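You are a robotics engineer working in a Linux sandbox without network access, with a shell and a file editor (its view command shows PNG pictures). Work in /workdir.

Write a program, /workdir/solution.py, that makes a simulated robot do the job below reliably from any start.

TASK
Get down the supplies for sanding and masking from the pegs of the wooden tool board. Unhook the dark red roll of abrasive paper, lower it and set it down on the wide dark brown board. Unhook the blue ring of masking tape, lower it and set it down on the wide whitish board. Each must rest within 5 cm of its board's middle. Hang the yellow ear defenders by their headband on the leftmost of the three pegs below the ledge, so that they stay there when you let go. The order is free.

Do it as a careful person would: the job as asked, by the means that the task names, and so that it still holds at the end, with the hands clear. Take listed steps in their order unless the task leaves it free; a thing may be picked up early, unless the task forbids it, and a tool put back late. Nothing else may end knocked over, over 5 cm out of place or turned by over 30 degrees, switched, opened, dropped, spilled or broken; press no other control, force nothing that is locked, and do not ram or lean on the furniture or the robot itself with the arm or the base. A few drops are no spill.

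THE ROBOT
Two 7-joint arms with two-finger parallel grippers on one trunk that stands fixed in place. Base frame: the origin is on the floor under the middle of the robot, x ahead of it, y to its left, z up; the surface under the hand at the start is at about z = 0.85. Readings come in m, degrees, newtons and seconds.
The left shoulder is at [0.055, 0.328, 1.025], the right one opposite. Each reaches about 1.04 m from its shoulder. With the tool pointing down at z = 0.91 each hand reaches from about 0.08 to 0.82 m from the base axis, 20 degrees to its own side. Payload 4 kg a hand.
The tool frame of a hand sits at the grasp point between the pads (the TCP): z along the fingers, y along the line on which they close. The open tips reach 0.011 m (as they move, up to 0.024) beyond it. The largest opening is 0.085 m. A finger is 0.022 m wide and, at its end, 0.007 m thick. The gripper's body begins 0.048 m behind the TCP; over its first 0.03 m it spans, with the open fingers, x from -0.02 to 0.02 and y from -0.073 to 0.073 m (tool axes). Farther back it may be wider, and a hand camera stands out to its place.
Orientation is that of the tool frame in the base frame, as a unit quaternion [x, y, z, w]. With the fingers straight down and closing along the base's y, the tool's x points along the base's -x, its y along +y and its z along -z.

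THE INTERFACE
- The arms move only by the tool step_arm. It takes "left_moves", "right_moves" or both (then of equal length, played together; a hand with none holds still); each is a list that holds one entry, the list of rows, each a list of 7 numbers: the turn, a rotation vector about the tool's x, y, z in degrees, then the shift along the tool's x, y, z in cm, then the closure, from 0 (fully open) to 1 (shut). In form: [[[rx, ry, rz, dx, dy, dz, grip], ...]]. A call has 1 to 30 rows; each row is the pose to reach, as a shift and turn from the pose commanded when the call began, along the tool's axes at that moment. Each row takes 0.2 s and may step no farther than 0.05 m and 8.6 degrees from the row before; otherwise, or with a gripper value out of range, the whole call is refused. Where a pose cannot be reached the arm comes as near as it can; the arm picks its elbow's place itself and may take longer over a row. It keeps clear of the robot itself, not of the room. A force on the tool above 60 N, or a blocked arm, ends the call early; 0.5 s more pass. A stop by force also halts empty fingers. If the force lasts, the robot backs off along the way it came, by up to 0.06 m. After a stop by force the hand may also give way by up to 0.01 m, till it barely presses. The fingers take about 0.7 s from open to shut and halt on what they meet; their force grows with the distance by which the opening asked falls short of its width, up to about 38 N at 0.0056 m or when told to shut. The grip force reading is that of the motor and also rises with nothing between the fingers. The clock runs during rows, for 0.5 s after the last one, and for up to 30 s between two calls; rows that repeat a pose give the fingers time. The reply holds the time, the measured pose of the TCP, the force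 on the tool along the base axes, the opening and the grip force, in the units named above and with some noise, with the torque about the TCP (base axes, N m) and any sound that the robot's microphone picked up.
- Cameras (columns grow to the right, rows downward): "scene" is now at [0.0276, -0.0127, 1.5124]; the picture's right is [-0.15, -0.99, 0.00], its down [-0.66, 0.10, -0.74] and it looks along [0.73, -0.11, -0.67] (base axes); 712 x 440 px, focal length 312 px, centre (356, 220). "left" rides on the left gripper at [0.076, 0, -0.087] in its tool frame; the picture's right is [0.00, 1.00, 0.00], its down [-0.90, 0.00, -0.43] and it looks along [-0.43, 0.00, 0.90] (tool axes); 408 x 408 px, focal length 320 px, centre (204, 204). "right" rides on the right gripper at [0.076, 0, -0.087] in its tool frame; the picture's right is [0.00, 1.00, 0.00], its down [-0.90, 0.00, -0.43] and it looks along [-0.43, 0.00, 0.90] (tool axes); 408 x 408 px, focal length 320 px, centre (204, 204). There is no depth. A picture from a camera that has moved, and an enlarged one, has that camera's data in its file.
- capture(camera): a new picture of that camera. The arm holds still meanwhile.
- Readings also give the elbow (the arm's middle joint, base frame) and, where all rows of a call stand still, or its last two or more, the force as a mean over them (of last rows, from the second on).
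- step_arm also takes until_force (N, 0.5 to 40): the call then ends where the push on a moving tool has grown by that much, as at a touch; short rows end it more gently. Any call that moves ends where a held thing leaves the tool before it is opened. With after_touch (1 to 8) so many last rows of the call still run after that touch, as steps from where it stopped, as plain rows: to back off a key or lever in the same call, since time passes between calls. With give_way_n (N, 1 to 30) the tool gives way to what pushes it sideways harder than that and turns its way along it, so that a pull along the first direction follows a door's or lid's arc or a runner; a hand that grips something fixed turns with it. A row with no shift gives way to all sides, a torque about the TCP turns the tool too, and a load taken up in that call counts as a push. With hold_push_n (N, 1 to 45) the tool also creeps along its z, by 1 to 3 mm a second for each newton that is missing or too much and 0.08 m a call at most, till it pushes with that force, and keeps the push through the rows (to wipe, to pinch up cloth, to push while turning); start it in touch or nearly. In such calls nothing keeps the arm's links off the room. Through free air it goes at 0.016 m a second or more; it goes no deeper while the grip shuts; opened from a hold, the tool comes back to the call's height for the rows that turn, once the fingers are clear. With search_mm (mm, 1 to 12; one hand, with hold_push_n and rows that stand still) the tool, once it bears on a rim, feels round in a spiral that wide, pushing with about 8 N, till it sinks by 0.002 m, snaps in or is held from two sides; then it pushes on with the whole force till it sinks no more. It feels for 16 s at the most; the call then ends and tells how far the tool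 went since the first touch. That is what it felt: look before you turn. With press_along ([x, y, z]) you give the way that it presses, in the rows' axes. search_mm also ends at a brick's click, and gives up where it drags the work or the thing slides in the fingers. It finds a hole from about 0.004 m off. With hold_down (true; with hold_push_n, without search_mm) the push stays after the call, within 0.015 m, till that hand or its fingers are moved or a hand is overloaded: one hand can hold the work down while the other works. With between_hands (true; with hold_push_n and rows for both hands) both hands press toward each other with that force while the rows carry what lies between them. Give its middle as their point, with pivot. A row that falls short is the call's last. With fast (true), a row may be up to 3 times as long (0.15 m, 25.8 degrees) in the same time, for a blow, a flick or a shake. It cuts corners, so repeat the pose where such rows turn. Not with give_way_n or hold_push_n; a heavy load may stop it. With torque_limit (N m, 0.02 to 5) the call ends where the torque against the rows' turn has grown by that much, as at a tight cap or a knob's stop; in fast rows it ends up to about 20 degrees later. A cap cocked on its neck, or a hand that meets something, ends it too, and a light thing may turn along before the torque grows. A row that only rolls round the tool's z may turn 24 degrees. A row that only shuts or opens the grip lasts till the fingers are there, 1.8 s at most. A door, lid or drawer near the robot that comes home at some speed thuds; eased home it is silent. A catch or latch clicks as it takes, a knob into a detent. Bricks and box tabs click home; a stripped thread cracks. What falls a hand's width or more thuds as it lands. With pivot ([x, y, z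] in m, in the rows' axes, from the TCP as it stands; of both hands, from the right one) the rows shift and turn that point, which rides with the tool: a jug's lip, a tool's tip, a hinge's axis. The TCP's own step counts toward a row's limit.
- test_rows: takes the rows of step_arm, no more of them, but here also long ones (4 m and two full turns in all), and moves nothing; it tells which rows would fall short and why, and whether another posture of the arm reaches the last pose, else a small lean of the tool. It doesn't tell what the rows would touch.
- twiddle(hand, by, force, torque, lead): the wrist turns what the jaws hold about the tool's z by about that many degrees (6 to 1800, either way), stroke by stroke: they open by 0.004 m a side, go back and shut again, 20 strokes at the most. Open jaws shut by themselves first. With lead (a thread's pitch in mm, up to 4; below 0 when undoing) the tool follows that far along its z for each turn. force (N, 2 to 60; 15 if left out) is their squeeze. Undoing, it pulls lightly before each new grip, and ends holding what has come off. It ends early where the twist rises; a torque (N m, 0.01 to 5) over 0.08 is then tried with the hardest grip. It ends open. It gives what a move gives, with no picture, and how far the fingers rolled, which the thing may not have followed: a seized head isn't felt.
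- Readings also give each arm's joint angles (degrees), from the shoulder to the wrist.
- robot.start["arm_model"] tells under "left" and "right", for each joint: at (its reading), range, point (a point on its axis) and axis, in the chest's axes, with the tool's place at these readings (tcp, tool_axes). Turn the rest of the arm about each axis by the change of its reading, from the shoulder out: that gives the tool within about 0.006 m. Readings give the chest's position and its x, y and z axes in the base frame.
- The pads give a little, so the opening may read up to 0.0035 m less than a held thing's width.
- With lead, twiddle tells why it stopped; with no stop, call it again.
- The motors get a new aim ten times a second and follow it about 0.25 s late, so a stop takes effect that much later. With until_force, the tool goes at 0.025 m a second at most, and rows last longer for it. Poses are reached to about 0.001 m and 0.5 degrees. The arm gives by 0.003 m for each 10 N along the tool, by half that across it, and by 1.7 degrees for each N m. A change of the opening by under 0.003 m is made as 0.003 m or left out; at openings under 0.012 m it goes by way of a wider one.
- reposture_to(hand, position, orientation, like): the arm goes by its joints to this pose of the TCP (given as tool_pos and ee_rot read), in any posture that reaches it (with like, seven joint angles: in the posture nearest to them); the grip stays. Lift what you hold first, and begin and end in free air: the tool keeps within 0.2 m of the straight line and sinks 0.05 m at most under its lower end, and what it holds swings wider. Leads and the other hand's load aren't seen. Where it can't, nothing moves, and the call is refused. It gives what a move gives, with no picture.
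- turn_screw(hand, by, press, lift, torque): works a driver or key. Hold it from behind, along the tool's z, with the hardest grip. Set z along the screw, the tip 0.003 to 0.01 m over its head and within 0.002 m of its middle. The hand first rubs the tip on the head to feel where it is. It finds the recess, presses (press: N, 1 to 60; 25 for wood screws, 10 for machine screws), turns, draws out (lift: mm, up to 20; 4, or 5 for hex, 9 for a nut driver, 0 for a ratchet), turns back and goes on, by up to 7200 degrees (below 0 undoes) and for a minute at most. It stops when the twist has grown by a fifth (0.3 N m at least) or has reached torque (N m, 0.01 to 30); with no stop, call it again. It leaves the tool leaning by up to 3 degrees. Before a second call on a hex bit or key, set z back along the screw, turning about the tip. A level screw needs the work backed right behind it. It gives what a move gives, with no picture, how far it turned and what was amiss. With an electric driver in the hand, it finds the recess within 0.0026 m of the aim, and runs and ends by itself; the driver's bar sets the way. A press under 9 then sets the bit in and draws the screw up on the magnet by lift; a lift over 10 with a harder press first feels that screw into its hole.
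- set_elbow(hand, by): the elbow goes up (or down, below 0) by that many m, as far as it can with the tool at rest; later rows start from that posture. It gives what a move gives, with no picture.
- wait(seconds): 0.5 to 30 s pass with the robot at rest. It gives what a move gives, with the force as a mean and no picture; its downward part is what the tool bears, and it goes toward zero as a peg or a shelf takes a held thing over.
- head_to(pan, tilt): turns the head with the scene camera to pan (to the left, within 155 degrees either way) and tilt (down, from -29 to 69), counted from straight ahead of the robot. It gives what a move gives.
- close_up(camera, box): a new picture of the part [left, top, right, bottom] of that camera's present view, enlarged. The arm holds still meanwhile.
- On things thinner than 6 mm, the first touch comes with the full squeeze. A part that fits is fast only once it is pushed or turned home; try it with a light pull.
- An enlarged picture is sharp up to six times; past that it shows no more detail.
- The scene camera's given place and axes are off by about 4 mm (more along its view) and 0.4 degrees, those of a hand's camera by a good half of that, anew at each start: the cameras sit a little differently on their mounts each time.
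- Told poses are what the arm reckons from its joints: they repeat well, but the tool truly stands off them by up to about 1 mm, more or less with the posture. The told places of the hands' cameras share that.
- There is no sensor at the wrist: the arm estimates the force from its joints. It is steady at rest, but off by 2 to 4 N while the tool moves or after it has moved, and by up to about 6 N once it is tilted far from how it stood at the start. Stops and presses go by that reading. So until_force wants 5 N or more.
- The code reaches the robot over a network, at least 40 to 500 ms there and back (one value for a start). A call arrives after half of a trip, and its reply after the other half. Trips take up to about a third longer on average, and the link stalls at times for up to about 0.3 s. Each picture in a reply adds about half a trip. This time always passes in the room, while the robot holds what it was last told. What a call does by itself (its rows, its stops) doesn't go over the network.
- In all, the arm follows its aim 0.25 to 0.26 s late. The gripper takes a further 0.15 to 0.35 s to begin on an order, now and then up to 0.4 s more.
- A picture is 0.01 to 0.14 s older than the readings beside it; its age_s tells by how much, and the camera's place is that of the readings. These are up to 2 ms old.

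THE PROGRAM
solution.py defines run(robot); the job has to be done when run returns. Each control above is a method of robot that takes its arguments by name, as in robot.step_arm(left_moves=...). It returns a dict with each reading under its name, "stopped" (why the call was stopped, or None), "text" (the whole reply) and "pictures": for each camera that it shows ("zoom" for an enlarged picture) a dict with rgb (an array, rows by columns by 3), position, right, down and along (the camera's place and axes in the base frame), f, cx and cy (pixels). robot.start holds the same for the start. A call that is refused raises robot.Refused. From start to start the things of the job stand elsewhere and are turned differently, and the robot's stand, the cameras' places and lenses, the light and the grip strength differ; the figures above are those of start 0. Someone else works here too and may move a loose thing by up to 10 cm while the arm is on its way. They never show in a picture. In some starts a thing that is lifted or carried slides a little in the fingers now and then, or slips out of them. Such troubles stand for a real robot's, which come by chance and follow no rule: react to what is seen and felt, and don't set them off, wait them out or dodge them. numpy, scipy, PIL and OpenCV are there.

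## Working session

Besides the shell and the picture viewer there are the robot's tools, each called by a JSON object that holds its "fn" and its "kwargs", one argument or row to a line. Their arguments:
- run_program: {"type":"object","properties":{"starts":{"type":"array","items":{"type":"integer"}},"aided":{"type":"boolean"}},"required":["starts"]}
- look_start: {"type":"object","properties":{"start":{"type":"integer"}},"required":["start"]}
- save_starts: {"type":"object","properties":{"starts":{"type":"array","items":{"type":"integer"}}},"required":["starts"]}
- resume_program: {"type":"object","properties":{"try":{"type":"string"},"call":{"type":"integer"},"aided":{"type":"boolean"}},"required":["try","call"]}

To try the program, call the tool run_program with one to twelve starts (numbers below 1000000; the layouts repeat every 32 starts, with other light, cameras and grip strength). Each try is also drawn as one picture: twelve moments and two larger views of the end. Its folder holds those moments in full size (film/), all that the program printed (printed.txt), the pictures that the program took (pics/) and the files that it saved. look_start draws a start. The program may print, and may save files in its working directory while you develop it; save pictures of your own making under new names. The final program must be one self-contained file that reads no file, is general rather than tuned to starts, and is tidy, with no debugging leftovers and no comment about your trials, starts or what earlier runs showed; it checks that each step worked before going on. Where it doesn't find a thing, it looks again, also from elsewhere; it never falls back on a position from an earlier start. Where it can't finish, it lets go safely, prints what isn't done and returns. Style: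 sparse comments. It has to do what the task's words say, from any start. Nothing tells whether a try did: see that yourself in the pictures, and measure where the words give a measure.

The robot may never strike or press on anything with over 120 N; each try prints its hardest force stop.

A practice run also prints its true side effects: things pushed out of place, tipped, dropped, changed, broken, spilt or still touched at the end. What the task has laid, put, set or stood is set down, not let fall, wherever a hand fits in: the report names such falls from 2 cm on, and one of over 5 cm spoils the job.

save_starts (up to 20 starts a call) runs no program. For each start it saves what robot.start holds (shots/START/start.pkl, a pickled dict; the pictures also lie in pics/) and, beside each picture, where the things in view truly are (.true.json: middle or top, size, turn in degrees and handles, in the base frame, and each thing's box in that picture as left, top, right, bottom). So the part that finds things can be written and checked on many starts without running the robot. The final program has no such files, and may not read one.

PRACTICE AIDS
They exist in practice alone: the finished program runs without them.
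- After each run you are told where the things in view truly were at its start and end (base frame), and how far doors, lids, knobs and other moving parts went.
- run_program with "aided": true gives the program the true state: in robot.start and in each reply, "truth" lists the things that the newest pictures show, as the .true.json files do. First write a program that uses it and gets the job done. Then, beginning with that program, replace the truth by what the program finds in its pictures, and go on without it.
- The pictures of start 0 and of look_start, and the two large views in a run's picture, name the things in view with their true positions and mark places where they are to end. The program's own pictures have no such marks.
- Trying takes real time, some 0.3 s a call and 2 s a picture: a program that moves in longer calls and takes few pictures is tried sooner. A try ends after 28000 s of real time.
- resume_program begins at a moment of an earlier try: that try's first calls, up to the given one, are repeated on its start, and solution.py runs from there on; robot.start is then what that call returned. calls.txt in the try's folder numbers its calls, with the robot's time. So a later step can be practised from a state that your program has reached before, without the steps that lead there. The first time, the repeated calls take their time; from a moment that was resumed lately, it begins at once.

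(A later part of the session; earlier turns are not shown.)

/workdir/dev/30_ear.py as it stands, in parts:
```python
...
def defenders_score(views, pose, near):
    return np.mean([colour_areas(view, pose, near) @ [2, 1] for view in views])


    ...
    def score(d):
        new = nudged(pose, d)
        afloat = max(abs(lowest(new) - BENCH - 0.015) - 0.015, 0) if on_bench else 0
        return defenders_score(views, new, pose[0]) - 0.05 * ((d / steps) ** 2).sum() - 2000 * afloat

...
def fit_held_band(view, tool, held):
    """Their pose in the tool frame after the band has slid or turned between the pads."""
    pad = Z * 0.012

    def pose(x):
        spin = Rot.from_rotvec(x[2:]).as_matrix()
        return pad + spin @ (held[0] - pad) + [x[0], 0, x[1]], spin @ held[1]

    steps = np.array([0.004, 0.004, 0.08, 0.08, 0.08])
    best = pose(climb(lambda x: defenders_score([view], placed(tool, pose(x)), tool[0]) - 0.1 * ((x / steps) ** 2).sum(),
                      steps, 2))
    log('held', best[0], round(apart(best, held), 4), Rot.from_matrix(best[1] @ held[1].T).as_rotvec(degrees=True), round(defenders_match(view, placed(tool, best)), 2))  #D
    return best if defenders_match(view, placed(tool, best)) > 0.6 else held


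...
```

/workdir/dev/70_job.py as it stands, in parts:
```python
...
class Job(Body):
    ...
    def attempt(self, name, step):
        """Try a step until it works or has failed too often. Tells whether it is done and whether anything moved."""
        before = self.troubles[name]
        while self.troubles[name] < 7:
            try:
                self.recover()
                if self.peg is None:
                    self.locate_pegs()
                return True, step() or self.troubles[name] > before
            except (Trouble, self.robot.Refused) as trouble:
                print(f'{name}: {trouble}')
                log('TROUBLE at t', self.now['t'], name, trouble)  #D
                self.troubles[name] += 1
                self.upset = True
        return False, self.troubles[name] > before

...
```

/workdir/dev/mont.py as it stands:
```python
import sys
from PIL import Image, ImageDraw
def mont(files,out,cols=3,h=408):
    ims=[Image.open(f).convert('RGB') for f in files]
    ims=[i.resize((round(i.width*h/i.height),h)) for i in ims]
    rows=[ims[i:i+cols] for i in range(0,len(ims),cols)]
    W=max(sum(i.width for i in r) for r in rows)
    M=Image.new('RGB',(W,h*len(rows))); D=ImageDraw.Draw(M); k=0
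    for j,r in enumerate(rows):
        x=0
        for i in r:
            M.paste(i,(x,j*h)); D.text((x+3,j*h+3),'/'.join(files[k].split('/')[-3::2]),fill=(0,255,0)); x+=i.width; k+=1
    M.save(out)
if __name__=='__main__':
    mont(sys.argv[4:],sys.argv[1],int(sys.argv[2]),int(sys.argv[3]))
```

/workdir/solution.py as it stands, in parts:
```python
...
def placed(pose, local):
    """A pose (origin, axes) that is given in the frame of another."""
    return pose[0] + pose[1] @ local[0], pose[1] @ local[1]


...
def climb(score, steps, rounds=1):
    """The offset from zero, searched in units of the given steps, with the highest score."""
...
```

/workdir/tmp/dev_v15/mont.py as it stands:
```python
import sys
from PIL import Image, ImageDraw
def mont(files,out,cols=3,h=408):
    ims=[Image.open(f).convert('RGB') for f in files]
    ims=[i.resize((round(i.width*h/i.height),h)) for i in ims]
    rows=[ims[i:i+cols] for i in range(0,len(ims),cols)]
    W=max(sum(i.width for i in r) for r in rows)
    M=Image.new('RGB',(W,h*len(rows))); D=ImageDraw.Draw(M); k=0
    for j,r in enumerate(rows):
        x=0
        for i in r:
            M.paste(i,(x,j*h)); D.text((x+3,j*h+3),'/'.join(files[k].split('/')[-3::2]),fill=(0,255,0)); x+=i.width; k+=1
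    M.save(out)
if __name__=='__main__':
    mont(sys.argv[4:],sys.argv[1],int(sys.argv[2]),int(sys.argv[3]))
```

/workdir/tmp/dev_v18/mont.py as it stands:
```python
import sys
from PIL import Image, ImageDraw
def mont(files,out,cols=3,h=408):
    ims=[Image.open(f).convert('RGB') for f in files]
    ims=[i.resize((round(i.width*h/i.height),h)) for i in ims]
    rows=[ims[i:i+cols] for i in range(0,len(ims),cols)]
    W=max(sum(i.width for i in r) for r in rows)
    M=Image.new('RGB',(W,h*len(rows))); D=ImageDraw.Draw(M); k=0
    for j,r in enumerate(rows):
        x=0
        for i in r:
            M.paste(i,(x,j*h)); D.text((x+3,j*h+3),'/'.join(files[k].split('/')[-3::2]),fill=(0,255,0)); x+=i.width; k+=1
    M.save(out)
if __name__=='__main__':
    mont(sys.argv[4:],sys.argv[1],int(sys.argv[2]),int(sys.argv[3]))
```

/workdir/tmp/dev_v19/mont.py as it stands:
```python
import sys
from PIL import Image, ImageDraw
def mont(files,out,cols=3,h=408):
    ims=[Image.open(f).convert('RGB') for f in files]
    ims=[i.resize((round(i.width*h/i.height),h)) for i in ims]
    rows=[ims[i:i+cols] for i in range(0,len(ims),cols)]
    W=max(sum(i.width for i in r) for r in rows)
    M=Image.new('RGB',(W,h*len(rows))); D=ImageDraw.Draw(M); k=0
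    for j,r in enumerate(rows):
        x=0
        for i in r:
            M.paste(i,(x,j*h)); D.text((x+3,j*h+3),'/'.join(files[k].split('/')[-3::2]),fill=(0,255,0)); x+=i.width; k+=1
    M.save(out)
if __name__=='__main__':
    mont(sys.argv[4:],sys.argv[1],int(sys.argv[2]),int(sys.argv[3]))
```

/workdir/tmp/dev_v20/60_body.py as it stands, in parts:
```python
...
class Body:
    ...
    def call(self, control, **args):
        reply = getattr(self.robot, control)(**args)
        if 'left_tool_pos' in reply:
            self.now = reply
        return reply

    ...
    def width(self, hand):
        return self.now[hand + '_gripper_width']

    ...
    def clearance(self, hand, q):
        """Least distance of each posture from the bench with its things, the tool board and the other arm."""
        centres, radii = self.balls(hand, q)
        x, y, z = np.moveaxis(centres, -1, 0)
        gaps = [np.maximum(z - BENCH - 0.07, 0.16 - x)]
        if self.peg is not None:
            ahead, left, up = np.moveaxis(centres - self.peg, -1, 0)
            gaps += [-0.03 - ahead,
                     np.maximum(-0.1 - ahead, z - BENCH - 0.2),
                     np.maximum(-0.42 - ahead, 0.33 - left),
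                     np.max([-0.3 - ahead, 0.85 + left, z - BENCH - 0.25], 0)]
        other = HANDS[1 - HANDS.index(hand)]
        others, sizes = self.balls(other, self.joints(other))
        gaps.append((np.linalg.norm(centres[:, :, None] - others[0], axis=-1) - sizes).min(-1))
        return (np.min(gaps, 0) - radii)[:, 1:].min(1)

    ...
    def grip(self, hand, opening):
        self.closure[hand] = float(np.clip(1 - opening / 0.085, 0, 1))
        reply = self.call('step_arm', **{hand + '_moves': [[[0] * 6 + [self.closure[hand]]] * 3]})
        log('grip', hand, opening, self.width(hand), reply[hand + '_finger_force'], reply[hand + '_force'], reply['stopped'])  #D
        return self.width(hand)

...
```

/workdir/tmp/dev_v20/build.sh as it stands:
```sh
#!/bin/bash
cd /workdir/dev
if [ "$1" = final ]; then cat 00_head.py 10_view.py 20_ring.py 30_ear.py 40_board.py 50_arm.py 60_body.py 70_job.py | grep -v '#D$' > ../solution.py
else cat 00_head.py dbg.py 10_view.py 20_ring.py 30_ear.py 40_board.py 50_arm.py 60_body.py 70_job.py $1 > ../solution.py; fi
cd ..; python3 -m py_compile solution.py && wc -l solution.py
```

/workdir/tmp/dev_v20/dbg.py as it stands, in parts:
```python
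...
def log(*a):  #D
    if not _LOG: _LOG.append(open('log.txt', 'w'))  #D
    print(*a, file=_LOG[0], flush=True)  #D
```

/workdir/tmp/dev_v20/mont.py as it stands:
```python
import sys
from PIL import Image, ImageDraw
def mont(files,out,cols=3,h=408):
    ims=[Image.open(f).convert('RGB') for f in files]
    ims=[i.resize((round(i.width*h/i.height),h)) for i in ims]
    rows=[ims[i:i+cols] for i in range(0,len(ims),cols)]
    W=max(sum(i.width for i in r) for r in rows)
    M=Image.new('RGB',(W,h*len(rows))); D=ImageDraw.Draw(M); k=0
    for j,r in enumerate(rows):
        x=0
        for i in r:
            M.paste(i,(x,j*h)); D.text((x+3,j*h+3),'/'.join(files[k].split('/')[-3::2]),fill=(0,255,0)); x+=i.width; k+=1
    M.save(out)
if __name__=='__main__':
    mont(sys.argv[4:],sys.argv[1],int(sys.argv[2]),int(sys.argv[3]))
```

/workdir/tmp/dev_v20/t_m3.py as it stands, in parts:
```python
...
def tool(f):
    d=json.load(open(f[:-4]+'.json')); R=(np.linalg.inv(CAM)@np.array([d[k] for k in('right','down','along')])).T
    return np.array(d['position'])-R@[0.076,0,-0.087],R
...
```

```bash
cd /workdir && sed -n 535p solution.py && python3 - <<'E'
import ast,re,collections
src=open('solution.py').read(); t=ast.parse(src)
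defs=set()
for n in ast.walk(t):
    if isinstance(n,(ast.FunctionDef,ast.ClassDef)): defs.add(n.name)
    if isinstance(n,ast.alias): defs.add(n.asname or n.name)
    if isinstance(n,ast.Attribute) and isinstance(n.ctx,ast.Store): defs.add(n.attr)
for n in t.body:
    if isinstance(n,ast.Assign):
        for x in ast.walk(n.targets[0]):
            if isinstance(x,ast.Name): defs.add(x.id)
print('once:',[d for d in defs if len(re.findall(r'\b'+d+r'\b',src))<2])
for f in ast.walk(t):
    if isinstance(f,ast.FunctionDef):
        st={x.id for x in ast.walk(f) if isinstance(x,ast.Name) and isinstance(x.ctx,ast.Store)}|{a.arg for a in f.args.args}
        ld={x.id for x in ast.walk(f) if isinstance(x,ast.Name) and isinstance(x.ctx,ast.Load)}
        if st-ld-{'_','self'}: print(f.name,st-ld)
E
grep -n "#" solution.py | cut -c1-140; grep -n -B3 -A1 "^# ------" solution.py | head -70
```

```text
    best = pose(climb(lambda x: defenders_score([view], placed(tool, pose(x)), tool[0]) - 0.1 * ((x / steps) ** 2).sum(),
once: ['run']
clearance {'up', 'y'}
grip {'reply'}
24:LEDGE_EDGE = np.array([-0.03, 0, 0.11])  # its lower front edge, from a peg's tip
81:# ---------------------------------------------------------------- pictures
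203:# ---------------------------------------------------------------- rings
353:# ---------------------------------------------------------------- ear defenders
355:# Their own frame: origin in the middle of the headband's arc, y toward its crown, z across the band.
559:# ---------------------------------------------------------------- boards and pegs
638:# ---------------------------------------------------------------- arms
716:# ---------------------------------------------------------------- moving
718:# Balls (x, y, z, radius) in the tool frame that cover fingers, gripper, camera and wrist.
945:# ---------------------------------------------------------------- the job
962:    # ---- looking
1042:    # ---- taking hold and letting go
1088:                stage = 0  # a close view is too narrow to tell where a thing has gone
1171:    # ---- rings
1267:    # ---- ear defenders
1320:                    self.carry(hand, self.cargo)  # the band has come back on a finger
1359:    # ---- the whole
78-    return x * steps
79-
80-
81:# ---------------------------------------------------------------- pictures
82-
--
200-    return 0.024 - 0.013 * (max(opening, 0) / 0.085) ** 2.5
201-
202-
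203:# ---------------------------------------------------------------- rings
204-
--
350-    return np.hypot(*d[:2]) < tolerance and abs(d[2]) < 0.025 and angle(pose[1][:, 2], -Z) < 20
351-
352-
353:# ---------------------------------------------------------------- ear defenders
354-
--
556-    return band_point(80) - axes[:, 2] * 0.005, axes
557-
558-
559:# ---------------------------------------------------------------- boards and pegs
560-
--
635-    return grid[cell], min(s[cell] for s in spots)
636-
637-
638:# ---------------------------------------------------------------- arms
639-
--
713-        return self.strain(q).min() if len(q) else np.inf
714-
715-
716:# ---------------------------------------------------------------- moving
717-
--
942-        return self.look('scene', np.round(box).astype(int).ravel().tolist())
943-
944-
945:# ---------------------------------------------------------------- the job
946-
```

```bash
cd /workdir && python3 - <<'E'
def sub(p,a,b):
    s=open(p).read(); assert s.count(a)==1,(p,a,s.count(a)); open(p,'w').write(s.replace(a,b))
sub('dev/30_ear.py','''    steps = np.array([0.004, 0.004, 0.08, 0.08, 0.08])
    best = pose(climb(lambda x: defenders_score([view], placed(tool, pose(x)), tool[0]) - 0.1 * ((x / steps) ** 2).sum(),
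                      steps, 2))
''','''    def score(x):
        return defenders_score([view], placed(tool, pose(x)), tool[0]) - 0.1 * ((x / steps) ** 2).sum()

    best = pose(climb(score, steps, 2))
''')
sub('dev/30_ear.py','''    pad = Z * 0.012
''','''    pad, steps = Z * 0.012, np.array([0.004, 0.004, 0.08, 0.08, 0.08])
''')
sub('dev/60_body.py',"x, y, z = np.moveaxis(centres, -1, 0)","x, _, z = np.moveaxis(centres, -1, 0)")
sub('dev/60_body.py',"ahead, left, up = np.moveaxis","ahead, left, _ = np.moveaxis")
sub('dev/60_body.py',"""        reply = self.call('step_arm', **{hand + '_moves': [[[0] * 6 + [self.closure[hand]]] * 3]})
        log('grip', hand, opening, self.width(hand), reply[hand + '_finger_force'], reply[hand + '_force'], reply['stopped'])  #D""",
"""        self.call('step_arm', **{hand + '_moves': [[[0] * 6 + [self.closure[hand]]] * 3]})
        log('grip', hand, opening, self.width(hand), self.now[hand + '_finger_force'], self.now[hand + '_force'], self.now['stopped'])  #D""")
s=open('dev/70_job.py').read()
assert s.count("except (Trouble, self.robot.Refused) as trouble:")==2
open('dev/70_job.py','w').write(s.replace("except (Trouble, self.robot.Refused) as trouble:","except (Trouble, ValueError, self.robot.Refused) as trouble:"))
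E
dev/build.sh final; awk 'length>120{print FILENAME": "FNR": "length}' solution.py; cp solution.py tmp/final_v21.py; md5sum solution.py
```

```text
1400 solution.py
0b454d55b2d24a07806faeeeab76bf36  solution.py
```

{"fn": "run_program", "kwargs": {
  "starts": [168,169,170,171,172,173,174,175,176,177,178,179]
}}

```text
start 168: the program ran to its end; ended at 212 s after 101 calls; force stops 0; side effects: none; picture: runs/028_start168/film.png
truly, at the start (base frame, m): abrasive roll middle [0.92, -0.25, 1.207], turned -78.0 degrees; walnut board middle [0.461, -0.42, 0.861], turned 8.0 degrees; masking tape middle [0.922, 0.0, 1.194], turned -103.0 degrees; ash board middle [0.55, -0.17, 0.86], turned -96.0 degrees; ear defenders middle [0.403, 0.115, 0.891], turned -122.0 degrees; left peg top [0.96, 0.0, 1.229], turned -90.0 degrees; walnut offcut middle [0.33, 0.32, 0.862], turned -90.0 degrees; walnut block middle [0.43, 0.38, 0.867], turned -96.0 degrees; drill guard middle [0.602, 0.502, 1.189], turned to 0.0 degrees (shut 0.0, open 100.0); ash offcut middle [0.265, 0.29, 0.862], turned -60.0 degrees; drill chuck middle [0.65, 0.5, 1.192], turned to 0.0 degrees (shut 0.0, open 360.0); ash block middle [0.45, 0.52, 0.867], turned -82.0 degrees; left dowel middle [0.57, 0.2, 0.898], slid to 0.0 (shut 0.0, open 0.014); dowelled rail middle [0.57, 0.13, 0.87], turned -90.0 degrees; drill feed lever middle [0.674, 0.422, 1.376], turned to -0.0 degrees (shut 0.0, open 100.0); felt polishing block middle [0.7, -0.32, 0.871], turned -57.0 degrees
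truly, at the end (base frame, m): abrasive roll middle [0.463, -0.418, 0.89], turned 174.0 degrees; walnut board middle [0.461, -0.42, 0.861], turned 8.0 degrees; masking tape middle [0.551, -0.172, 0.882], turned -87.0 degrees; ash board middle [0.55, -0.17, 0.86], turned -96.0 degrees; ear defenders middle [0.923, -0.001, 1.145], turned -81.0 degrees; left peg top [0.96, 0.0, 1.229], turned -90.0 degrees; drill guard middle [0.602, 0.502, 1.189], turned to 0.0 degrees (shut 0.0, open 100.0); walnut offcut middle [0.33, 0.32, 0.862], turned -90.0 degrees; ash offcut middle [0.265, 0.29, 0.862], turned -60.0 degrees; walnut block middle [0.43, 0.38, 0.867], turned -96.0 degrees; ash block middle [0.45, 0.52, 0.867], turned -82.0 degrees; drill chuck middle [0.65, 0.5, 1.192], turned to 0.0 degrees (shut 0.0, open 360.0); drill feed lever middle [0.674, 0.422, 1.376], turned to -0.0 degrees (shut 0.0, open 100.0)
truly, parts that move: drill guard turns from 0 (shut) to 100 (open) degrees: 0 at the start, 0 to 0 on the way, 0 at the end; drill chuck turns from 0 (shut) to 360 (open) degrees: 0 at the start, 0 to 0 on the way, 0 at the end; left dowel slides from 0 (shut) to 14 (open) mm: 0 at the start, 0 to 0 on the way, 0 at the end; drill feed lever turns from 0 (shut) to 100 (open) degrees: -0 at the start, -0 to -0 on the way, -0 at the end; middle bench drawer slides from 0 (shut) to 360 (open) mm: 0 at the start, 0 to 0 on the way, 0 at the end; left bench drawer slides from 0 (shut) to 360 (open) mm: 0 at the start, 0 to 0 on the way, 0 at the end; right dowel slides from 0 (shut) to 14 (open) mm: 0 at the start, 0 to 0 on the way, 0 at the end
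All done.

start 169: the program ran to its end; ended at 207 s after 100 calls; force stops 0; side effects: none; picture: runs/028_start169/film.png
truly, at the start (base frame, m): abrasive roll middle [0.92, 0.0, 1.207], turned -78.0 degrees; walnut board middle [0.459, -0.192, 0.861], turned 77.0 degrees; masking tape middle [0.922, 0.25, 1.194], turned -103.0 degrees; ash board middle [0.507, 0.106, 0.86], turned -80.0 degrees; ear defenders middle [0.307, 0.265, 0.891], turned -19.0 degrees; left peg top [0.96, 0.25, 1.229], turned -90.0 degrees; right dowel middle [0.57, 0.31, 0.898], slid to 0.0 (shut 0.0, open 0.014); oak rail middle [0.52, -0.45, 0.865], turned -97.0 degrees; left dowel middle [0.57, 0.45, 0.898], slid to 0.0 (shut 0.0, open 0.014); dowelled rail middle [0.57, 0.38, 0.87], turned -90.0 degrees; ash offcut middle [0.265, 0.54, 0.862], turned -60.0 degrees; walnut offcut middle [0.33, 0.57, 0.862], turned -90.0 degrees; glue brush middle [0.62, -0.43, 0.857], turned -90.0 degrees; walnut block middle [0.43, 0.63, 0.867], turned -96.0 degrees; wooden mallet middle [0.7, 0.36, 0.88], turned -87.0 degrees; glue pot middle [0.7, -0.39, 0.873], turned -90.0 degrees
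truly, at the end (base frame, m): abrasive roll middle [0.461, -0.191, 0.89], turned -114.0 degrees; walnut board middle [0.459, -0.192, 0.861], turned 77.0 degrees; masking tape middle [0.507, 0.102, 0.882], turned -77.0 degrees; ash board middle [0.507, 0.106, 0.86], turned -80.0 degrees; ear defenders middle [0.93, 0.251, 1.144], turned -94.0 degrees; left peg top [0.96, 0.25, 1.229], turned -90.0 degrees; ash offcut middle [0.265, 0.54, 0.862], turned -60.0 degrees; walnut offcut middle [0.33, 0.57, 0.862], turned -90.0 degrees; walnut block middle [0.43, 0.63, 0.867], turned -96.0 degrees; oak rail middle [0.52, -0.45, 0.865], turned -97.0 degrees; dowelled rail middle [0.57, 0.38, 0.87], turned -90.0 degrees; wood shaving middle [0.49, -0.65, 0.852], turned -128.0 degrees
truly, parts that move: right dowel slides from 0 (shut) to 14 (open) mm: 0 at the start, 0 to 0 on the way, 0 at the end; left dowel slides from 0 (shut) to 14 (open) mm: 0 at the start, 0 to 0 on the way, 0 at the end; middle bench drawer slides from 0 (shut) to 360 (open) mm: 0 at the start, 0 to 0 on the way, 0 at the end; left bench drawer slides from 0 (shut) to 360 (open) mm: 0 at the start, 0 to 0 on the way, 0 at the end; drill feed lever turns from 0 (shut) to 100 (open) degrees: -0 at the start, -0 to -0 on the way, -0 at the end
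All done.

start 170: the program ran to its end; ended at 235 s after 102 calls; force stops 0; side effects: none; picture: runs/028_start170/film.png
truly, at the start (base frame, m): abrasive roll middle [0.97, -0.1, 1.207], turned -78.0 degrees; walnut board middle [0.478, -0.264, 0.861], turned -178.0 degrees; masking tape middle [0.972, 0.15, 1.194], turned -103.0 degrees; ash board middle [0.598, -0.035, 0.86], turned 88.0 degrees; ear defenders middle [0.373, 0.115, 0.891], turned 104.0 degrees; left peg top [1.01, 0.15, 1.229], turned -90.0 degrees; ash offcut middle [0.315, 0.44, 0.862], turned -60.0 degrees; walnut offcut middle [0.38, 0.47, 0.862], turned -90.0 degrees; left dowel middle [0.62, 0.35, 0.898], slid to 0.0 (shut 0.0, open 0.014); walnut block middle [0.48, 0.53, 0.867], turned -96.0 degrees; right dowel middle [0.62, 0.21, 0.898], slid to 0.0 (shut 0.0, open 0.014); dowelled rail middle [0.62, 0.28, 0.87], turned -90.0 degrees; oak rail middle [0.57, -0.55, 0.865], turned -97.0 degrees; ash block middle [0.5, 0.67, 0.867], turned -82.0 degrees; left bench drawer middle [0.479, 0.365, 0.695], slid to 0.0 (shut 0.0, open 0.36); glue brush middle [0.67, -0.53, 0.857], turned -90.0 degrees
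truly, at the end (base frame, m): abrasive roll middle [0.477, -0.262, 0.89], turned -10.0 degrees; walnut board middle [0.478, -0.264, 0.861], turned -178.0 degrees; masking tape middle [0.596, -0.033, 0.882], turned -85.0 degrees; ash board middle [0.598, -0.035, 0.86], turned 89.0 degrees; ear defenders middle [0.984, 0.15, 1.144], turned -96.0 degrees; left peg top [1.01, 0.15, 1.229], turned -90.0 degrees; ash offcut middle [0.315, 0.44, 0.862], turned -60.0 degrees; walnut offcut middle [0.38, 0.47, 0.862], turned -90.0 degrees; walnut block middle [0.48, 0.53, 0.867], turned -96.0 degrees; drill guard middle [0.652, 0.652, 1.189], turned to 0.0 degrees (shut 0.0, open 100.0); oak rail middle [0.57, -0.55, 0.865], turned -97.0 degrees; ash block middle [0.5, 0.67, 0.867], turned -82.0 degrees
truly, parts that move: left dowel slides from 0 (shut) to 14 (open) mm: 0 at the start, 0 to 0 on the way, 0 at the end; right dowel slides from 0 (shut) to 14 (open) mm: 0 at the start, 0 to 0 on the way, 0 at the end; left bench drawer slides from 0 (shut) to 360 (open) mm: 0 at the start, 0 to 0 on the way, 0 at the end; drill guard turns from 0 (shut) to 100 (open) degrees: 0 at the start, 0 to 0 on the way, 0 at the end; drill chuck turns from 0 (shut) to 360 (open) degrees: 0 at the start, 0 to 0 on the way, 0 at the end; drill feed lever turns from 0 (shut) to 100 (open) degrees: -0 at the start, -0 to -0 on the way, -0 at the end; middle bench drawer slides from 0 (shut) to 360 (open) mm: 0 at the start, 0 to 0 on the way, 0 at the end
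All done.

start 171: the program ran to its end; ended at 222 s after 101 calls; force stops 0; side effects: none; picture: runs/028_start171/film.png
truly, at the start (base frame, m): abrasive roll middle [0.92, -0.05, 1.207], turned -78.0 degrees; walnut board middle [0.369, -0.182, 0.861], turned -82.0 degrees; masking tape middle [0.922, 0.2, 1.194], turned -103.0 degrees; ash board middle [0.55, 0.03, 0.86], turned -96.0 degrees; ear defenders middle [0.336, 0.067, 0.891], turned 102.0 degrees; left peg top [0.96, 0.2, 1.229], turned -90.0 degrees; left dowel middle [0.57, 0.4, 0.898], slid to 0.0 (shut 0.0, open 0.014); right dowel middle [0.57, 0.26, 0.898], slid to 0.0 (shut 0.0, open 0.014); dowelled rail middle [0.57, 0.33, 0.87], turned -90.0 degrees; ash offcut middle [0.265, 0.49, 0.862], turned -60.0 degrees; walnut offcut middle [0.33, 0.52, 0.862], turned -90.0 degrees; oak rail middle [0.52, -0.5, 0.865], turned -97.0 degrees; walnut block middle [0.43, 0.58, 0.867], turned -96.0 degrees; glue brush middle [0.62, -0.48, 0.857], turned -90.0 degrees; wooden mallet middle [0.7, 0.31, 0.88], turned -87.0 degrees; glue pot middle [0.7, -0.44, 0.873], turned -90.0 degrees
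truly, at the end (base frame, m): abrasive roll middle [0.373, -0.184, 0.89], turned -93.0 degrees; walnut board middle [0.369, -0.182, 0.861], turned -82.0 degrees; masking tape middle [0.55, 0.033, 0.882], turned -89.0 degrees; ash board middle [0.55, 0.03, 0.86], turned -96.0 degrees; ear defenders middle [0.937, 0.201, 1.144], turned -96.0 degrees; left peg top [0.96, 0.2, 1.229], turned -90.0 degrees; ash offcut middle [0.265, 0.49, 0.862], turned -60.0 degrees; walnut offcut middle [0.33, 0.52, 0.862], turned -90.0 degrees; walnut block middle [0.43, 0.58, 0.867], turned -96.0 degrees; oak rail middle [0.52, -0.5, 0.865], turned -97.0 degrees; left dowel middle [0.57, 0.4, 0.898], slid to 0.0 (shut 0.0, open 0.014); dowelled rail middle [0.57, 0.33, 0.87], turned -90.0 degrees
truly, parts that move: left dowel slides from 0 (shut) to 14 (open) mm: 0 at the start, 0 to 0 on the way, 0 at the end; right dowel slides from 0 (shut) to 14 (open) mm: 0 at the start, 0 to 0 on the way, 0 at the end; middle bench drawer slides from 0 (shut) to 360 (open) mm: 0 at the start, 0 to 0 on the way, 0 at the end; left bench drawer slides from 0 (shut) to 360 (open) mm: 0 at the start, 0 to 0 on the way, 0 at the end
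All done.

start 172: the program ran to its end; ended at 209 s after 101 calls; force stops 0; side effects: none; picture: runs/028_start172/film.png
truly, at the start (base frame, m): abrasive roll middle [0.97, 0.0, 1.207], turned -78.0 degrees; walnut board middle [0.417, -0.225, 0.861], turned 19.0 degrees; masking tape middle [0.972, 0.25, 1.194], turned -103.0 degrees; ash board middle [0.519, 0.05, 0.86], turned 168.0 degrees; ear defenders middle [0.443, 0.294, 0.891], turned -99.0 degrees; left peg top [1.01, 0.25, 1.229], turned -90.0 degrees; right dowel middle [0.62, 0.31, 0.898], slid to 0.0 (shut 0.0, open 0.014); ash offcut middle [0.315, 0.54, 0.862], turned -60.0 degrees; oak rail middle [0.57, -0.45, 0.865], turned -97.0 degrees; walnut offcut middle [0.38, 0.57, 0.862], turned -90.0 degrees; left dowel middle [0.62, 0.45, 0.898], slid to 0.0 (shut 0.0, open 0.014); dowelled rail middle [0.62, 0.38, 0.87], turned -90.0 degrees; walnut block middle [0.48, 0.63, 0.867], turned -96.0 degrees; glue brush middle [0.67, -0.43, 0.857], turned -90.0 degrees
truly, at the end (base frame, m): abrasive roll middle [0.417, -0.227, 0.89], turned -170.0 degrees; walnut board middle [0.417, -0.225, 0.861], turned 19.0 degrees; masking tape middle [0.519, 0.045, 0.882], turned 177.0 degrees; ash board middle [0.519, 0.05, 0.86], turned 168.0 degrees; ear defenders middle [0.986, 0.25, 1.143], turned -88.0 degrees; left peg top [1.01, 0.25, 1.229], turned -90.0 degrees; ash offcut middle [0.315, 0.54, 0.862], turned -60.0 degrees; walnut offcut middle [0.38, 0.57, 0.862], turned -90.0 degrees; walnut block middle [0.48, 0.63, 0.867], turned -96.0 degrees; oak rail middle [0.57, -0.45, 0.865], turned -97.0 degrees
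truly, parts that move: right dowel slides from 0 (shut) to 14 (open) mm: 0 at the start, 0 to 0 on the way, 0 at the end; left dowel slides from 0 (shut) to 14 (open) mm: 0 at the start, 0 to 0 on the way, 0 at the end; middle bench drawer slides from 0 (shut) to 360 (open) mm: 0 at the start, 0 to 0 on the way, 0 at the end; left bench drawer slides from 0 (shut) to 360 (open) mm: 0 at the start, 0 to 0 on the way, 0 at the end; drill guard turns from 0 (shut) to 100 (open) degrees: 0 at the start, 0 to 0 on the way, 0 at the end; drill feed lever turns from 0 (shut) to 100 (open) degrees: -0 at the start, -0 to -0 on the way, -0 at the end
All done.

start 173: the program ran to its end; ended at 209 s after 108 calls; force stops 0; side effects: none; picture: runs/028_start173/film.png
truly, at the start (base frame, m): abrasive roll middle [0.92, -0.05, 1.207], turned -78.0 degrees; walnut board middle [0.331, -0.304, 0.861], turned 70.0 degrees; masking tape middle [0.922, 0.2, 1.194], turned -103.0 degrees; ash board middle [0.538, 0.062, 0.86], turned -96.0 degrees; ear defenders middle [0.308, 0.21, 0.891], turned -179.0 degrees; left peg top [0.96, 0.2, 1.229], turned -90.0 degrees; left dowel middle [0.57, 0.4, 0.898], slid to 0.0 (shut 0.0, open 0.014); right dowel middle [0.57, 0.26, 0.898], slid to 0.0 (shut 0.0, open 0.014); dowelled rail middle [0.57, 0.33, 0.87], turned -90.0 degrees; ash offcut middle [0.265, 0.49, 0.862], turned -60.0 degrees; walnut offcut middle [0.33, 0.52, 0.862], turned -90.0 degrees; oak rail middle [0.52, -0.5, 0.865], turned -97.0 degrees; walnut block middle [0.43, 0.58, 0.867], turned -96.0 degrees; glue brush middle [0.62, -0.48, 0.857], turned -90.0 degrees; wooden mallet middle [0.7, 0.31, 0.88], turned -87.0 degrees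; glue pot middle [0.7, -0.44, 0.873], turned -90.0 degrees
truly, at the end (base frame, m): abrasive roll middle [0.332, -0.306, 0.89], turned -120.0 degrees; walnut board middle [0.331, -0.304, 0.861], turned 70.0 degrees; masking tape middle [0.539, 0.061, 0.882], turned -82.0 degrees; ash board middle [0.538, 0.062, 0.86], turned -96.0 degrees; ear defenders middle [0.936, 0.201, 1.144], turned -99.0 degrees; left peg top [0.96, 0.2, 1.229], turned -90.0 degrees; ash offcut middle [0.265, 0.49, 0.862], turned -60.0 degrees; walnut offcut middle [0.33, 0.52, 0.862], turned -90.0 degrees; walnut block middle [0.43, 0.58, 0.867], turned -96.0 degrees; oak rail middle [0.52, -0.5, 0.865], turned -97.0 degrees; left dowel middle [0.57, 0.4, 0.898], slid to 0.0 (shut 0.0, open 0.014); drill guard middle [0.602, 0.702, 1.189], turned to 0.0 degrees (shut 0.0, open 100.0); dowelled rail middle [0.57, 0.33, 0.87], turned -90.0 degrees
truly, parts that move: left dowel slides from 0 (shut) to 14 (open) mm: 0 at the start, 0 to 0 on the way, 0 at the end; right dowel slides from 0 (shut) to 14 (open) mm: 0 at the start, 0 to 0 on the way, 0 at the end; drill guard turns from 0 (shut) to 100 (open) degrees: 0 at the start, 0 to 0 on the way, 0 at the end; drill chuck turns from 0 (shut) to 360 (open) degrees: 0 at the start, 0 to 0 on the way, 0 at the end; drill feed lever turns from 0 (shut) to 100 (open) degrees: -0 at the start, -0 to -0 on the way, -0 at the end; drill quill slides from 0 (shut) to 60 (open) mm: -0 at the start, -0 to -0 on the way, -0 at the end; middle bench drawer slides from 0 (shut) to 360 (open) mm: 0 at the start, 0 to 0 on the way, 0 at the end; left bench drawer slides from 0 (shut) to 360 (open) mm: 0 at the start, 0 to 0 on the way, 0 at the end
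All done.

start 174: the program ran to its end; ended at 206 s after 101 calls; force stops 0; side effects: none; picture: runs/028_start174/film.png
truly, at the start (base frame, m): abrasive roll middle [0.92, -0.05, 1.207], turned -78.0 degrees; walnut board middle [0.372, -0.267, 0.861], turned 94.0 degrees; masking tape middle [0.922, 0.2, 1.194], turned -103.0 degrees; ash board middle [0.545, -0.01, 0.86], turned 89.0 degrees; ear defenders middle [0.377, -0.002, 0.891], turned 166.0 degrees; left peg top [0.96, 0.2, 1.229], turned -90.0 degrees; left dowel middle [0.57, 0.4, 0.898], slid to 0.0 (shut 0.0, open 0.014); right dowel middle [0.57, 0.26, 0.898], slid to 0.0 (shut 0.0, open 0.014); dowelled rail middle [0.57, 0.33, 0.87], turned -90.0 degrees; ash offcut middle [0.265, 0.49, 0.862], turned -60.0 degrees; walnut offcut middle [0.33, 0.52, 0.862], turned -90.0 degrees; oak rail middle [0.52, -0.5, 0.865], turned -97.0 degrees; walnut block middle [0.43, 0.58, 0.867], turned -96.0 degrees; glue brush middle [0.62, -0.48, 0.857], turned -90.0 degrees; wooden mallet middle [0.7, 0.31, 0.88], turned -87.0 degrees; glue pot middle [0.7, -0.44, 0.873], turned -90.0 degrees
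truly, at the end (base frame, m): abrasive roll middle [0.374, -0.269, 0.89], turned -94.0 degrees; walnut board middle [0.372, -0.267, 0.861], turned 94.0 degrees; masking tape middle [0.546, -0.007, 0.882], turned -88.0 degrees; ash board middle [0.545, -0.01, 0.86], turned 89.0 degrees; ear defenders middle [0.937, 0.2, 1.144], turned -97.0 degrees; left peg top [0.96, 0.2, 1.229], turned -90.0 degrees; ash offcut middle [0.265, 0.49, 0.862], turned -60.0 degrees; walnut offcut middle [0.33, 0.52, 0.862], turned -90.0 degrees; walnut block middle [0.43, 0.58, 0.867], turned -96.0 degrees; oak rail middle [0.52, -0.5, 0.865], turned -97.0 degrees; left dowel middle [0.57, 0.4, 0.898], slid to 0.0 (shut 0.0, open 0.014); drill guard middle [0.602, 0.702, 1.189], turned to 0.0 degrees (shut 0.0, open 100.0); dowelled rail middle [0.57, 0.33, 0.87], turned -90.0 degrees
truly, parts that move: left dowel slides from 0 (shut) to 14 (open) mm: 0 at the start, 0 to 0 on the way, 0 at the end; right dowel slides from 0 (shut) to 14 (open) mm: 0 at the start, 0 to 0 on the way, 0 at the end; drill guard turns from 0 (shut) to 100 (open) degrees: 0 at the start, 0 to 0 on the way, 0 at the end; drill chuck turns from 0 (shut) to 360 (open) degrees: 0 at the start, 0 to 0 on the way, 0 at the end; drill feed lever turns from 0 (shut) to 100 (open) degrees: -0 at the start, -0 to -0 on the way, -0 at the end; middle bench drawer slides from 0 (shut) to 360 (open) mm: 0 at the start, 0 to 0 on the way, 0 at the end
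All done.

start 175: the program ran to its end; ended at 202 s after 100 calls; force stops 0; side effects: none; picture: runs/028_start175/film.png
truly, at the start (base frame, m): abrasive roll middle [0.97, -0.1, 1.207], turned -78.0 degrees; walnut board middle [0.419, -0.266, 0.861], turned 99.0 degrees; masking tape middle [0.972, 0.15, 1.194], turned -103.0 degrees; ash board middle [0.533, -0.042, 0.86], turned -178.0 degrees; ear defenders middle [0.372, 0.241, 0.891], turned 144.0 degrees; left peg top [1.01, 0.15, 1.229], turned -90.0 degrees; ash offcut middle [0.315, 0.44, 0.862], turned -60.0 degrees; walnut offcut middle [0.38, 0.47, 0.862], turned -90.0 degrees; left dowel middle [0.62, 0.35, 0.898], slid to 0.0 (shut 0.0, open 0.014); walnut block middle [0.48, 0.53, 0.867], turned -96.0 degrees; right dowel middle [0.62, 0.21, 0.898], slid to 0.0 (shut 0.0, open 0.014); dowelled rail middle [0.62, 0.28, 0.87], turned -90.0 degrees; oak rail middle [0.57, -0.55, 0.865], turned -97.0 degrees; ash block middle [0.5, 0.67, 0.867], turned -82.0 degrees; left bench drawer middle [0.479, 0.365, 0.695], slid to 0.0 (shut 0.0, open 0.36); glue brush middle [0.67, -0.53, 0.857], turned -90.0 degrees
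truly, at the end (base frame, m): abrasive roll middle [0.42, -0.261, 0.89], turned -88.0 degrees; walnut board middle [0.419, -0.266, 0.861], turned 99.0 degrees; masking tape middle [0.533, -0.043, 0.882], turned -171.0 degrees; ash board middle [0.533, -0.042, 0.86], turned -178.0 degrees; ear defenders middle [0.991, 0.15, 1.144], turned -91.0 degrees; left peg top [1.01, 0.15, 1.229], turned -90.0 degrees; ash offcut middle [0.315, 0.44, 0.862], turned -60.0 degrees; walnut offcut middle [0.38, 0.47, 0.862], turned -90.0 degrees; walnut block middle [0.48, 0.53, 0.867], turned -96.0 degrees; drill guard middle [0.652, 0.652, 1.189], turned to 0.0 degrees (shut 0.0, open 100.0); oak rail middle [0.57, -0.55, 0.865], turned -97.0 degrees; ash block middle [0.5, 0.67, 0.867], turned -82.0 degrees
truly, parts that move: left dowel slides from 0 (shut) to 14 (open) mm: 0 at the start, 0 to 0 on the way, 0 at the end; right dowel slides from 0 (shut) to 14 (open) mm: 0 at the start, 0 to 0 on the way, 0 at the end; left bench drawer slides from 0 (shut) to 360 (open) mm: 0 at the start, 0 to 0 on the way, 0 at the end; drill guard turns from 0 (shut) to 100 (open) degrees: 0 at the start, 0 to 0 on the way, 0 at the end; drill chuck turns from 0 (shut) to 360 (open) degrees: 0 at the start, 0 to 0 on the way, 0 at the end; drill feed lever turns from 0 (shut) to 100 (open) degrees: -0 at the start, -0 to -0 on the way, -0 at the end; drill quill slides from 0 (shut) to 60 (open) mm: -0 at the start, -0 to -0 on the way, -0 at the end; middle bench drawer slides from 0 (shut) to 360 (open) mm: 0 at the start, 0 to 0 on the way, 0 at the end
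All done.

start 176: the program ran to its end; ended at 204 s after 103 calls; force stops 0; side effects: none; picture: runs/028_start176/film.png
truly, at the start (base frame, m): abrasive roll middle [0.92, -0.15, 1.207], turned -78.0 degrees; walnut board middle [0.406, -0.354, 0.861], turned -29.0 degrees; masking tape middle [0.922, 0.1, 1.194], turned -103.0 degrees; ash board middle [0.55, -0.07, 0.86], turned -96.0 degrees; ear defenders middle [0.353, 0.027, 0.891], turned -161.0 degrees; left peg top [0.96, 0.1, 1.229], turned -90.0 degrees; walnut offcut middle [0.33, 0.42, 0.862], turned -90.0 degrees; ash offcut middle [0.265, 0.39, 0.862], turned -60.0 degrees; walnut block middle [0.43, 0.48, 0.867], turned -96.0 degrees; left dowel middle [0.57, 0.3, 0.898], slid to 0.0 (shut 0.0, open 0.014); dowelled rail middle [0.57, 0.23, 0.87], turned -90.0 degrees; right dowel middle [0.57, 0.16, 0.898], slid to 0.0 (shut 0.0, open 0.014); ash block middle [0.45, 0.62, 0.867], turned -82.0 degrees; oak rail middle [0.52, -0.6, 0.865], turned -97.0 degrees; felt polishing block middle [0.7, -0.22, 0.871], turned -57.0 degrees; oil dish middle [0.72, -0.37, 0.873], turned -90.0 degrees
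truly, at the end (base frame, m): abrasive roll middle [0.408, -0.354, 0.89], turned -41.0 degrees; walnut board middle [0.406, -0.354, 0.861], turned -29.0 degrees; masking tape middle [0.551, -0.068, 0.882], turned -87.0 degrees; ash board middle [0.55, -0.07, 0.86], turned -96.0 degrees; ear defenders middle [0.938, 0.099, 1.144], turned -89.0 degrees; left peg top [0.96, 0.1, 1.229], turned -90.0 degrees; walnut offcut middle [0.33, 0.42, 0.862], turned -90.0 degrees; walnut block middle [0.43, 0.48, 0.867], turned -96.0 degrees; oak rail middle [0.52, -0.6, 0.865], turned -97.0 degrees; left dowel middle [0.57, 0.3, 0.898], slid to 0.0 (shut 0.0, open 0.014)
truly, parts that move: left dowel slides from 0 (shut) to 14 (open) mm: 0 at the start, 0 to 0 on the way, 0 at the end; right dowel slides from 0 (shut) to 14 (open) mm: 0 at the start, 0 to 0 on the way, 0 at the end; middle bench drawer slides from 0 (shut) to 360 (open) mm: 0 at the start, 0 to 0 on the way, 0 at the end
All done.

start 177: the program ran to its end; ended at 212 s after 100 calls; force stops 0; side effects: none; picture: runs/028_start177/film.png
truly, at the start (base frame, m): abrasive roll middle [0.92, -0.25, 1.207], turned -78.0 degrees; walnut board middle [0.512, -0.445, 0.861], turned 90.0 degrees; masking tape middle [0.922, 0.0, 1.194], turned -103.0 degrees; ash board middle [0.55, -0.17, 0.86], turned -96.0 degrees; ear defenders middle [0.35, -0.07, 0.891], turned 162.0 degrees; left peg top [0.96, 0.0, 1.229], turned -90.0 degrees; walnut offcut middle [0.33, 0.32, 0.862], turned -90.0 degrees; walnut block middle [0.43, 0.38, 0.867], turned -96.0 degrees; drill guard middle [0.602, 0.502, 1.189], turned to 0.0 degrees (shut 0.0, open 100.0); ash offcut middle [0.265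, 0.29, 0.862], turned -60.0 degrees; ash block middle [0.45, 0.52, 0.867], turned -82.0 degrees; left dowel middle [0.57, 0.2, 0.898], slid to 0.0 (shut 0.0, open 0.014); dowelled rail middle [0.57, 0.13, 0.87], turned -90.0 degrees; felt polishing block middle [0.7, -0.32, 0.871], turned -57.0 degrees; middle bench drawer middle [0.429, -0.375, 0.695], slid to 0.0 (shut 0.0, open 0.36); sanding block middle [0.68, -0.15, 0.865], turned -73.0 degrees
truly, at the end (base frame, m): abrasive roll middle [0.514, -0.444, 0.89], turned -101.0 degrees; walnut board middle [0.512, -0.445, 0.861], turned 90.0 degrees; masking tape middle [0.551, -0.17, 0.882], turned -89.0 degrees; ash board middle [0.55, -0.17, 0.86], turned -96.0 degrees; ear defenders middle [0.943, -0.001, 1.143], turned -83.0 degrees; left peg top [0.96, 0.0, 1.229], turned -90.0 degrees; drill guard middle [0.602, 0.502, 1.189], turned to 0.0 degrees (shut 0.0, open 100.0); walnut offcut middle [0.33, 0.32, 0.862], turned -90.0 degrees; ash offcut middle [0.265, 0.29, 0.862], turned -60.0 degrees; walnut block middle [0.43, 0.38, 0.867], turned -96.0 degrees; ash block middle [0.45, 0.52, 0.867], turned -82.0 degrees
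truly, parts that move: drill guard turns from 0 (shut) to 100 (open) degrees: 0 at the start, 0 to 0 on the way, 0 at the end; left dowel slides from 0 (shut) to 14 (open) mm: 0 at the start, 0 to 0 on the way, 0 at the end; middle bench drawer slides from 0 (shut) to 360 (open) mm: 0 at the start, 0 to 0 on the way, 0 at the end; left bench drawer slides from 0 (shut) to 360 (open) mm: 0 at the start, 0 to 0 on the way, 0 at the end
All done.

start 178: the program ran to its end; ended at 241 s after 103 calls; force stops 0; side effects: none; picture: runs/028_start178/film.png
truly, at the start (base frame, m): abrasive roll middle [0.92, -0.25, 1.207], turned -78.0 degrees; walnut board middle [0.395, -0.416, 0.861], turned 174.0 degrees; masking tape middle [0.922, 0.0, 1.194], turned -103.0 degrees; ash board middle [0.418, -0.232, 0.86], turned 179.0 degrees; ear defenders middle [0.362, -0.005, 0.891], turned 143.0 degrees; left peg top [0.96, 0.0, 1.229], turned -90.0 degrees; walnut offcut middle [0.33, 0.32, 0.862], turned -90.0 degrees; walnut block middle [0.43, 0.38, 0.867], turned -96.0 degrees; drill guard middle [0.602, 0.502, 1.189], turned to 0.0 degrees (shut 0.0, open 100.0); ash offcut middle [0.265, 0.29, 0.862], turned -60.0 degrees; drill chuck middle [0.65, 0.5, 1.192], turned to 0.0 degrees (shut 0.0, open 360.0); ash block middle [0.45, 0.52, 0.867], turned -82.0 degrees; left dowel middle [0.57, 0.2, 0.898], slid to 0.0 (shut 0.0, open 0.014); drill quill middle [0.65, 0.5, 1.284], slid to -0.0 (shut 0.0, open 0.06); dowelled rail middle [0.57, 0.13, 0.87], turned -90.0 degrees; drill feed lever middle [0.674, 0.422, 1.376], turned to -0.0 degrees (shut 0.0, open 100.0)
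truly, at the end (base frame, m): abrasive roll middle [0.395, -0.419, 0.89], turned 158.0 degrees; walnut board middle [0.395, -0.416, 0.861], turned 174.0 degrees; masking tape middle [0.42, -0.228, 0.882], turned 13.0 degrees; ash board middle [0.418, -0.232, 0.86], turned 179.0 degrees; ear defenders middle [0.936, 0.001, 1.144], turned -94.0 degrees; left peg top [0.96, 0.0, 1.229], turned -90.0 degrees; drill guard middle [0.602, 0.502, 1.189], turned to 0.0 degrees (shut 0.0, open 100.0); walnut offcut middle [0.33, 0.32, 0.862], turned -90.0 degrees; ash offcut middle [0.265, 0.29, 0.862], turned -60.0 degrees; walnut block middle [0.43, 0.38, 0.867], turned -96.0 degrees; ash block middle [0.45, 0.52, 0.867], turned -82.0 degrees; drill chuck middle [0.65, 0.5, 1.192], turned to 0.0 degrees (shut 0.0, open 360.0); drill quill middle [0.65, 0.5, 1.284], slid to -0.0 (shut 0.0, open 0.06)
truly, parts that move: drill guard turns from 0 (shut) to 100 (open) degrees: 0 at the start, 0 to 0 on the way, 0 at the end; drill chuck turns from 0 (shut) to 360 (open) degrees: 0 at the start, 0 to 0 on the way, 0 at the end; left dowel slides from 0 (shut) to 14 (open) mm: 0 at the start, 0 to 0 on the way, 0 at the end; drill quill slides from 0 (shut) to 60 (open) mm: -0 at the start, -0 to -0 on the way, -0 at the end; drill feed lever turns from 0 (shut) to 100 (open) degrees: -0 at the start, -0 to -0 on the way, -0 at the end; middle bench drawer slides from 0 (shut) to 360 (open) mm: 0 at the start, 0 to 0 on the way, 0 at the end; left bench drawer slides from 0 (shut) to 360 (open) mm: 0 at the start, 0 to 0 on the way, 0 at the end; right dowel slides from 0 (shut) to 14 (open) mm: 0 at the start, 0 to 0 on the way, 0 at the end
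All done.

start 179: the program ran to its end; ended at 209 s after 101 calls; force stops 0; side effects: none; picture: runs/028_start179/film.png
truly, at the start (base frame, m): abrasive roll middle [0.92, -0.05, 1.207], turned -78.0 degrees; walnut board middle [0.386, -0.255, 0.861], turned 23.0 degrees; masking tape middle [0.922, 0.2, 1.194], turned -103.0 degrees; ash board middle [0.55, 0.03, 0.86], turned -96.0 degrees; ear defenders middle [0.323, 0.303, 0.891], turned -36.0 degrees; left peg top [0.96, 0.2, 1.229], turned -90.0 degrees; left dowel middle [0.57, 0.4, 0.898], slid to 0.0 (shut 0.0, open 0.014); right dowel middle [0.57, 0.26, 0.898], slid to 0.0 (shut 0.0, open 0.014); dowelled rail middle [0.57, 0.33, 0.87], turned -90.0 degrees; ash offcut middle [0.265, 0.49, 0.862], turned -60.0 degrees; walnut offcut middle [0.33, 0.52, 0.862], turned -90.0 degrees; oak rail middle [0.52, -0.5, 0.865], turned -97.0 degrees; walnut block middle [0.43, 0.58, 0.867], turned -96.0 degrees; glue brush middle [0.62, -0.48, 0.857], turned -90.0 degrees; wooden mallet middle [0.7, 0.31, 0.88], turned -87.0 degrees; glue pot middle [0.7, -0.44, 0.873], turned -90.0 degrees
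truly, at the end (base frame, m): abrasive roll middle [0.386, -0.254, 0.89], turned -169.0 degrees; walnut board middle [0.386, -0.255, 0.861], turned 23.0 degrees; masking tape middle [0.55, 0.028, 0.882], turned -91.0 degrees; ash board middle [0.55, 0.03, 0.86], turned -96.0 degrees; ear defenders middle [0.931, 0.198, 1.145], turned -91.0 degrees; left peg top [0.96, 0.2, 1.229], turned -90.0 degrees; ash offcut middle [0.265, 0.49, 0.862], turned -60.0 degrees; walnut offcut middle [0.33, 0.52, 0.862], turned -90.0 degrees; walnut block middle [0.43, 0.58, 0.867], turned -96.0 degrees; oak rail middle [0.52, -0.5, 0.865], turned -97.0 degrees; drill guard middle [0.602, 0.702, 1.189], turned to 0.0 degrees (shut 0.0, open 100.0); drill stop button middle [0.584, 0.684, 1.325], slid to -0.0 (shut 0.0, open 0.004); dowelled rail middle [0.57, 0.33, 0.87], turned -90.0 degrees
truly, parts that move: left dowel slides from 0 (shut) to 14 (open) mm: 0 at the start, 0 to 0 on the way, 0 at the end; right dowel slides from 0 (shut) to 14 (open) mm: 0 at the start, 0 to 0 on the way, 0 at the end; drill guard turns from 0 (shut) to 100 (open) degrees: 0 at the start, 0 to 0 on the way, 0 at the end; drill stop button slides from 0 (shut) to 4 (open) mm: -0 at the start, -0 to -0 on the way, -0 at the end; drill feed lever turns from 0 (shut) to 100 (open) degrees: -0 at the start, -0 to -0 on the way, -0 at the end; drill chuck turns from 0 (shut) to 360 (open) degrees: 0 at the start, 0 to 0 on the way, 0 at the end; middle bench drawer slides from 0 (shut) to 360 (open) mm: 0 at the start, 0 to 0 on the way, 0 at the end; left bench drawer slides from 0 (shut) to 360 (open) mm: 0 at the start, 0 to 0 on the way, 0 at the end
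All done.
```

```bash
cd /workdir && tail -32 runs/028_start168/calls.txt | cut -c1-100 | tr '\n' ';'; python3 dev/mont.py tmp/m.png 4 400 $(ls runs/028_start168/pics/*left.png | tail -4) $(ls runs/028_start179/pics/*left.png | tail -4); ls runs/028_start168/film
```

```text
70 151.9 s reposture_to;71 152.0 s capture;72 154.4 s step_arm;73 155.8 s step_arm;74 155.8 s capture;75 157.7 s step_arm;76 157.8 s capture;77 160.0 s step_arm;78 162.4 s step_arm;79 164.1 s step_arm;80 167.9 s step_arm;81 167.9 s capture;82 171.3 s step_arm;83 177.7 s step_arm;84 177.8 s capture;85 179.7 s step_arm;86 179.8 s capture;87 180.9 s step_arm;88 184.8 s step_arm;89 185.8 s step_arm;90 188.1 s step_arm;91 189.7 s step_arm;92 192.0 s step_arm;93 193.8 s step_arm;94 197.3 s reposture_to;95 199.5 s step_arm;96 199.6 s capture;97 207.9 s reposture_to;98 207.9 s capture;99 209.9 s close_up;100 212.0 s close_up;101 212.2 s close_up;00_0s.png
01_19s.png
02_37s.png
03_55s.png
04_74s.png
05_84s.png
06_101s.png
07_115s.png
08_139s.png
09_171s.png
10_192s.png
11_212s.png
```

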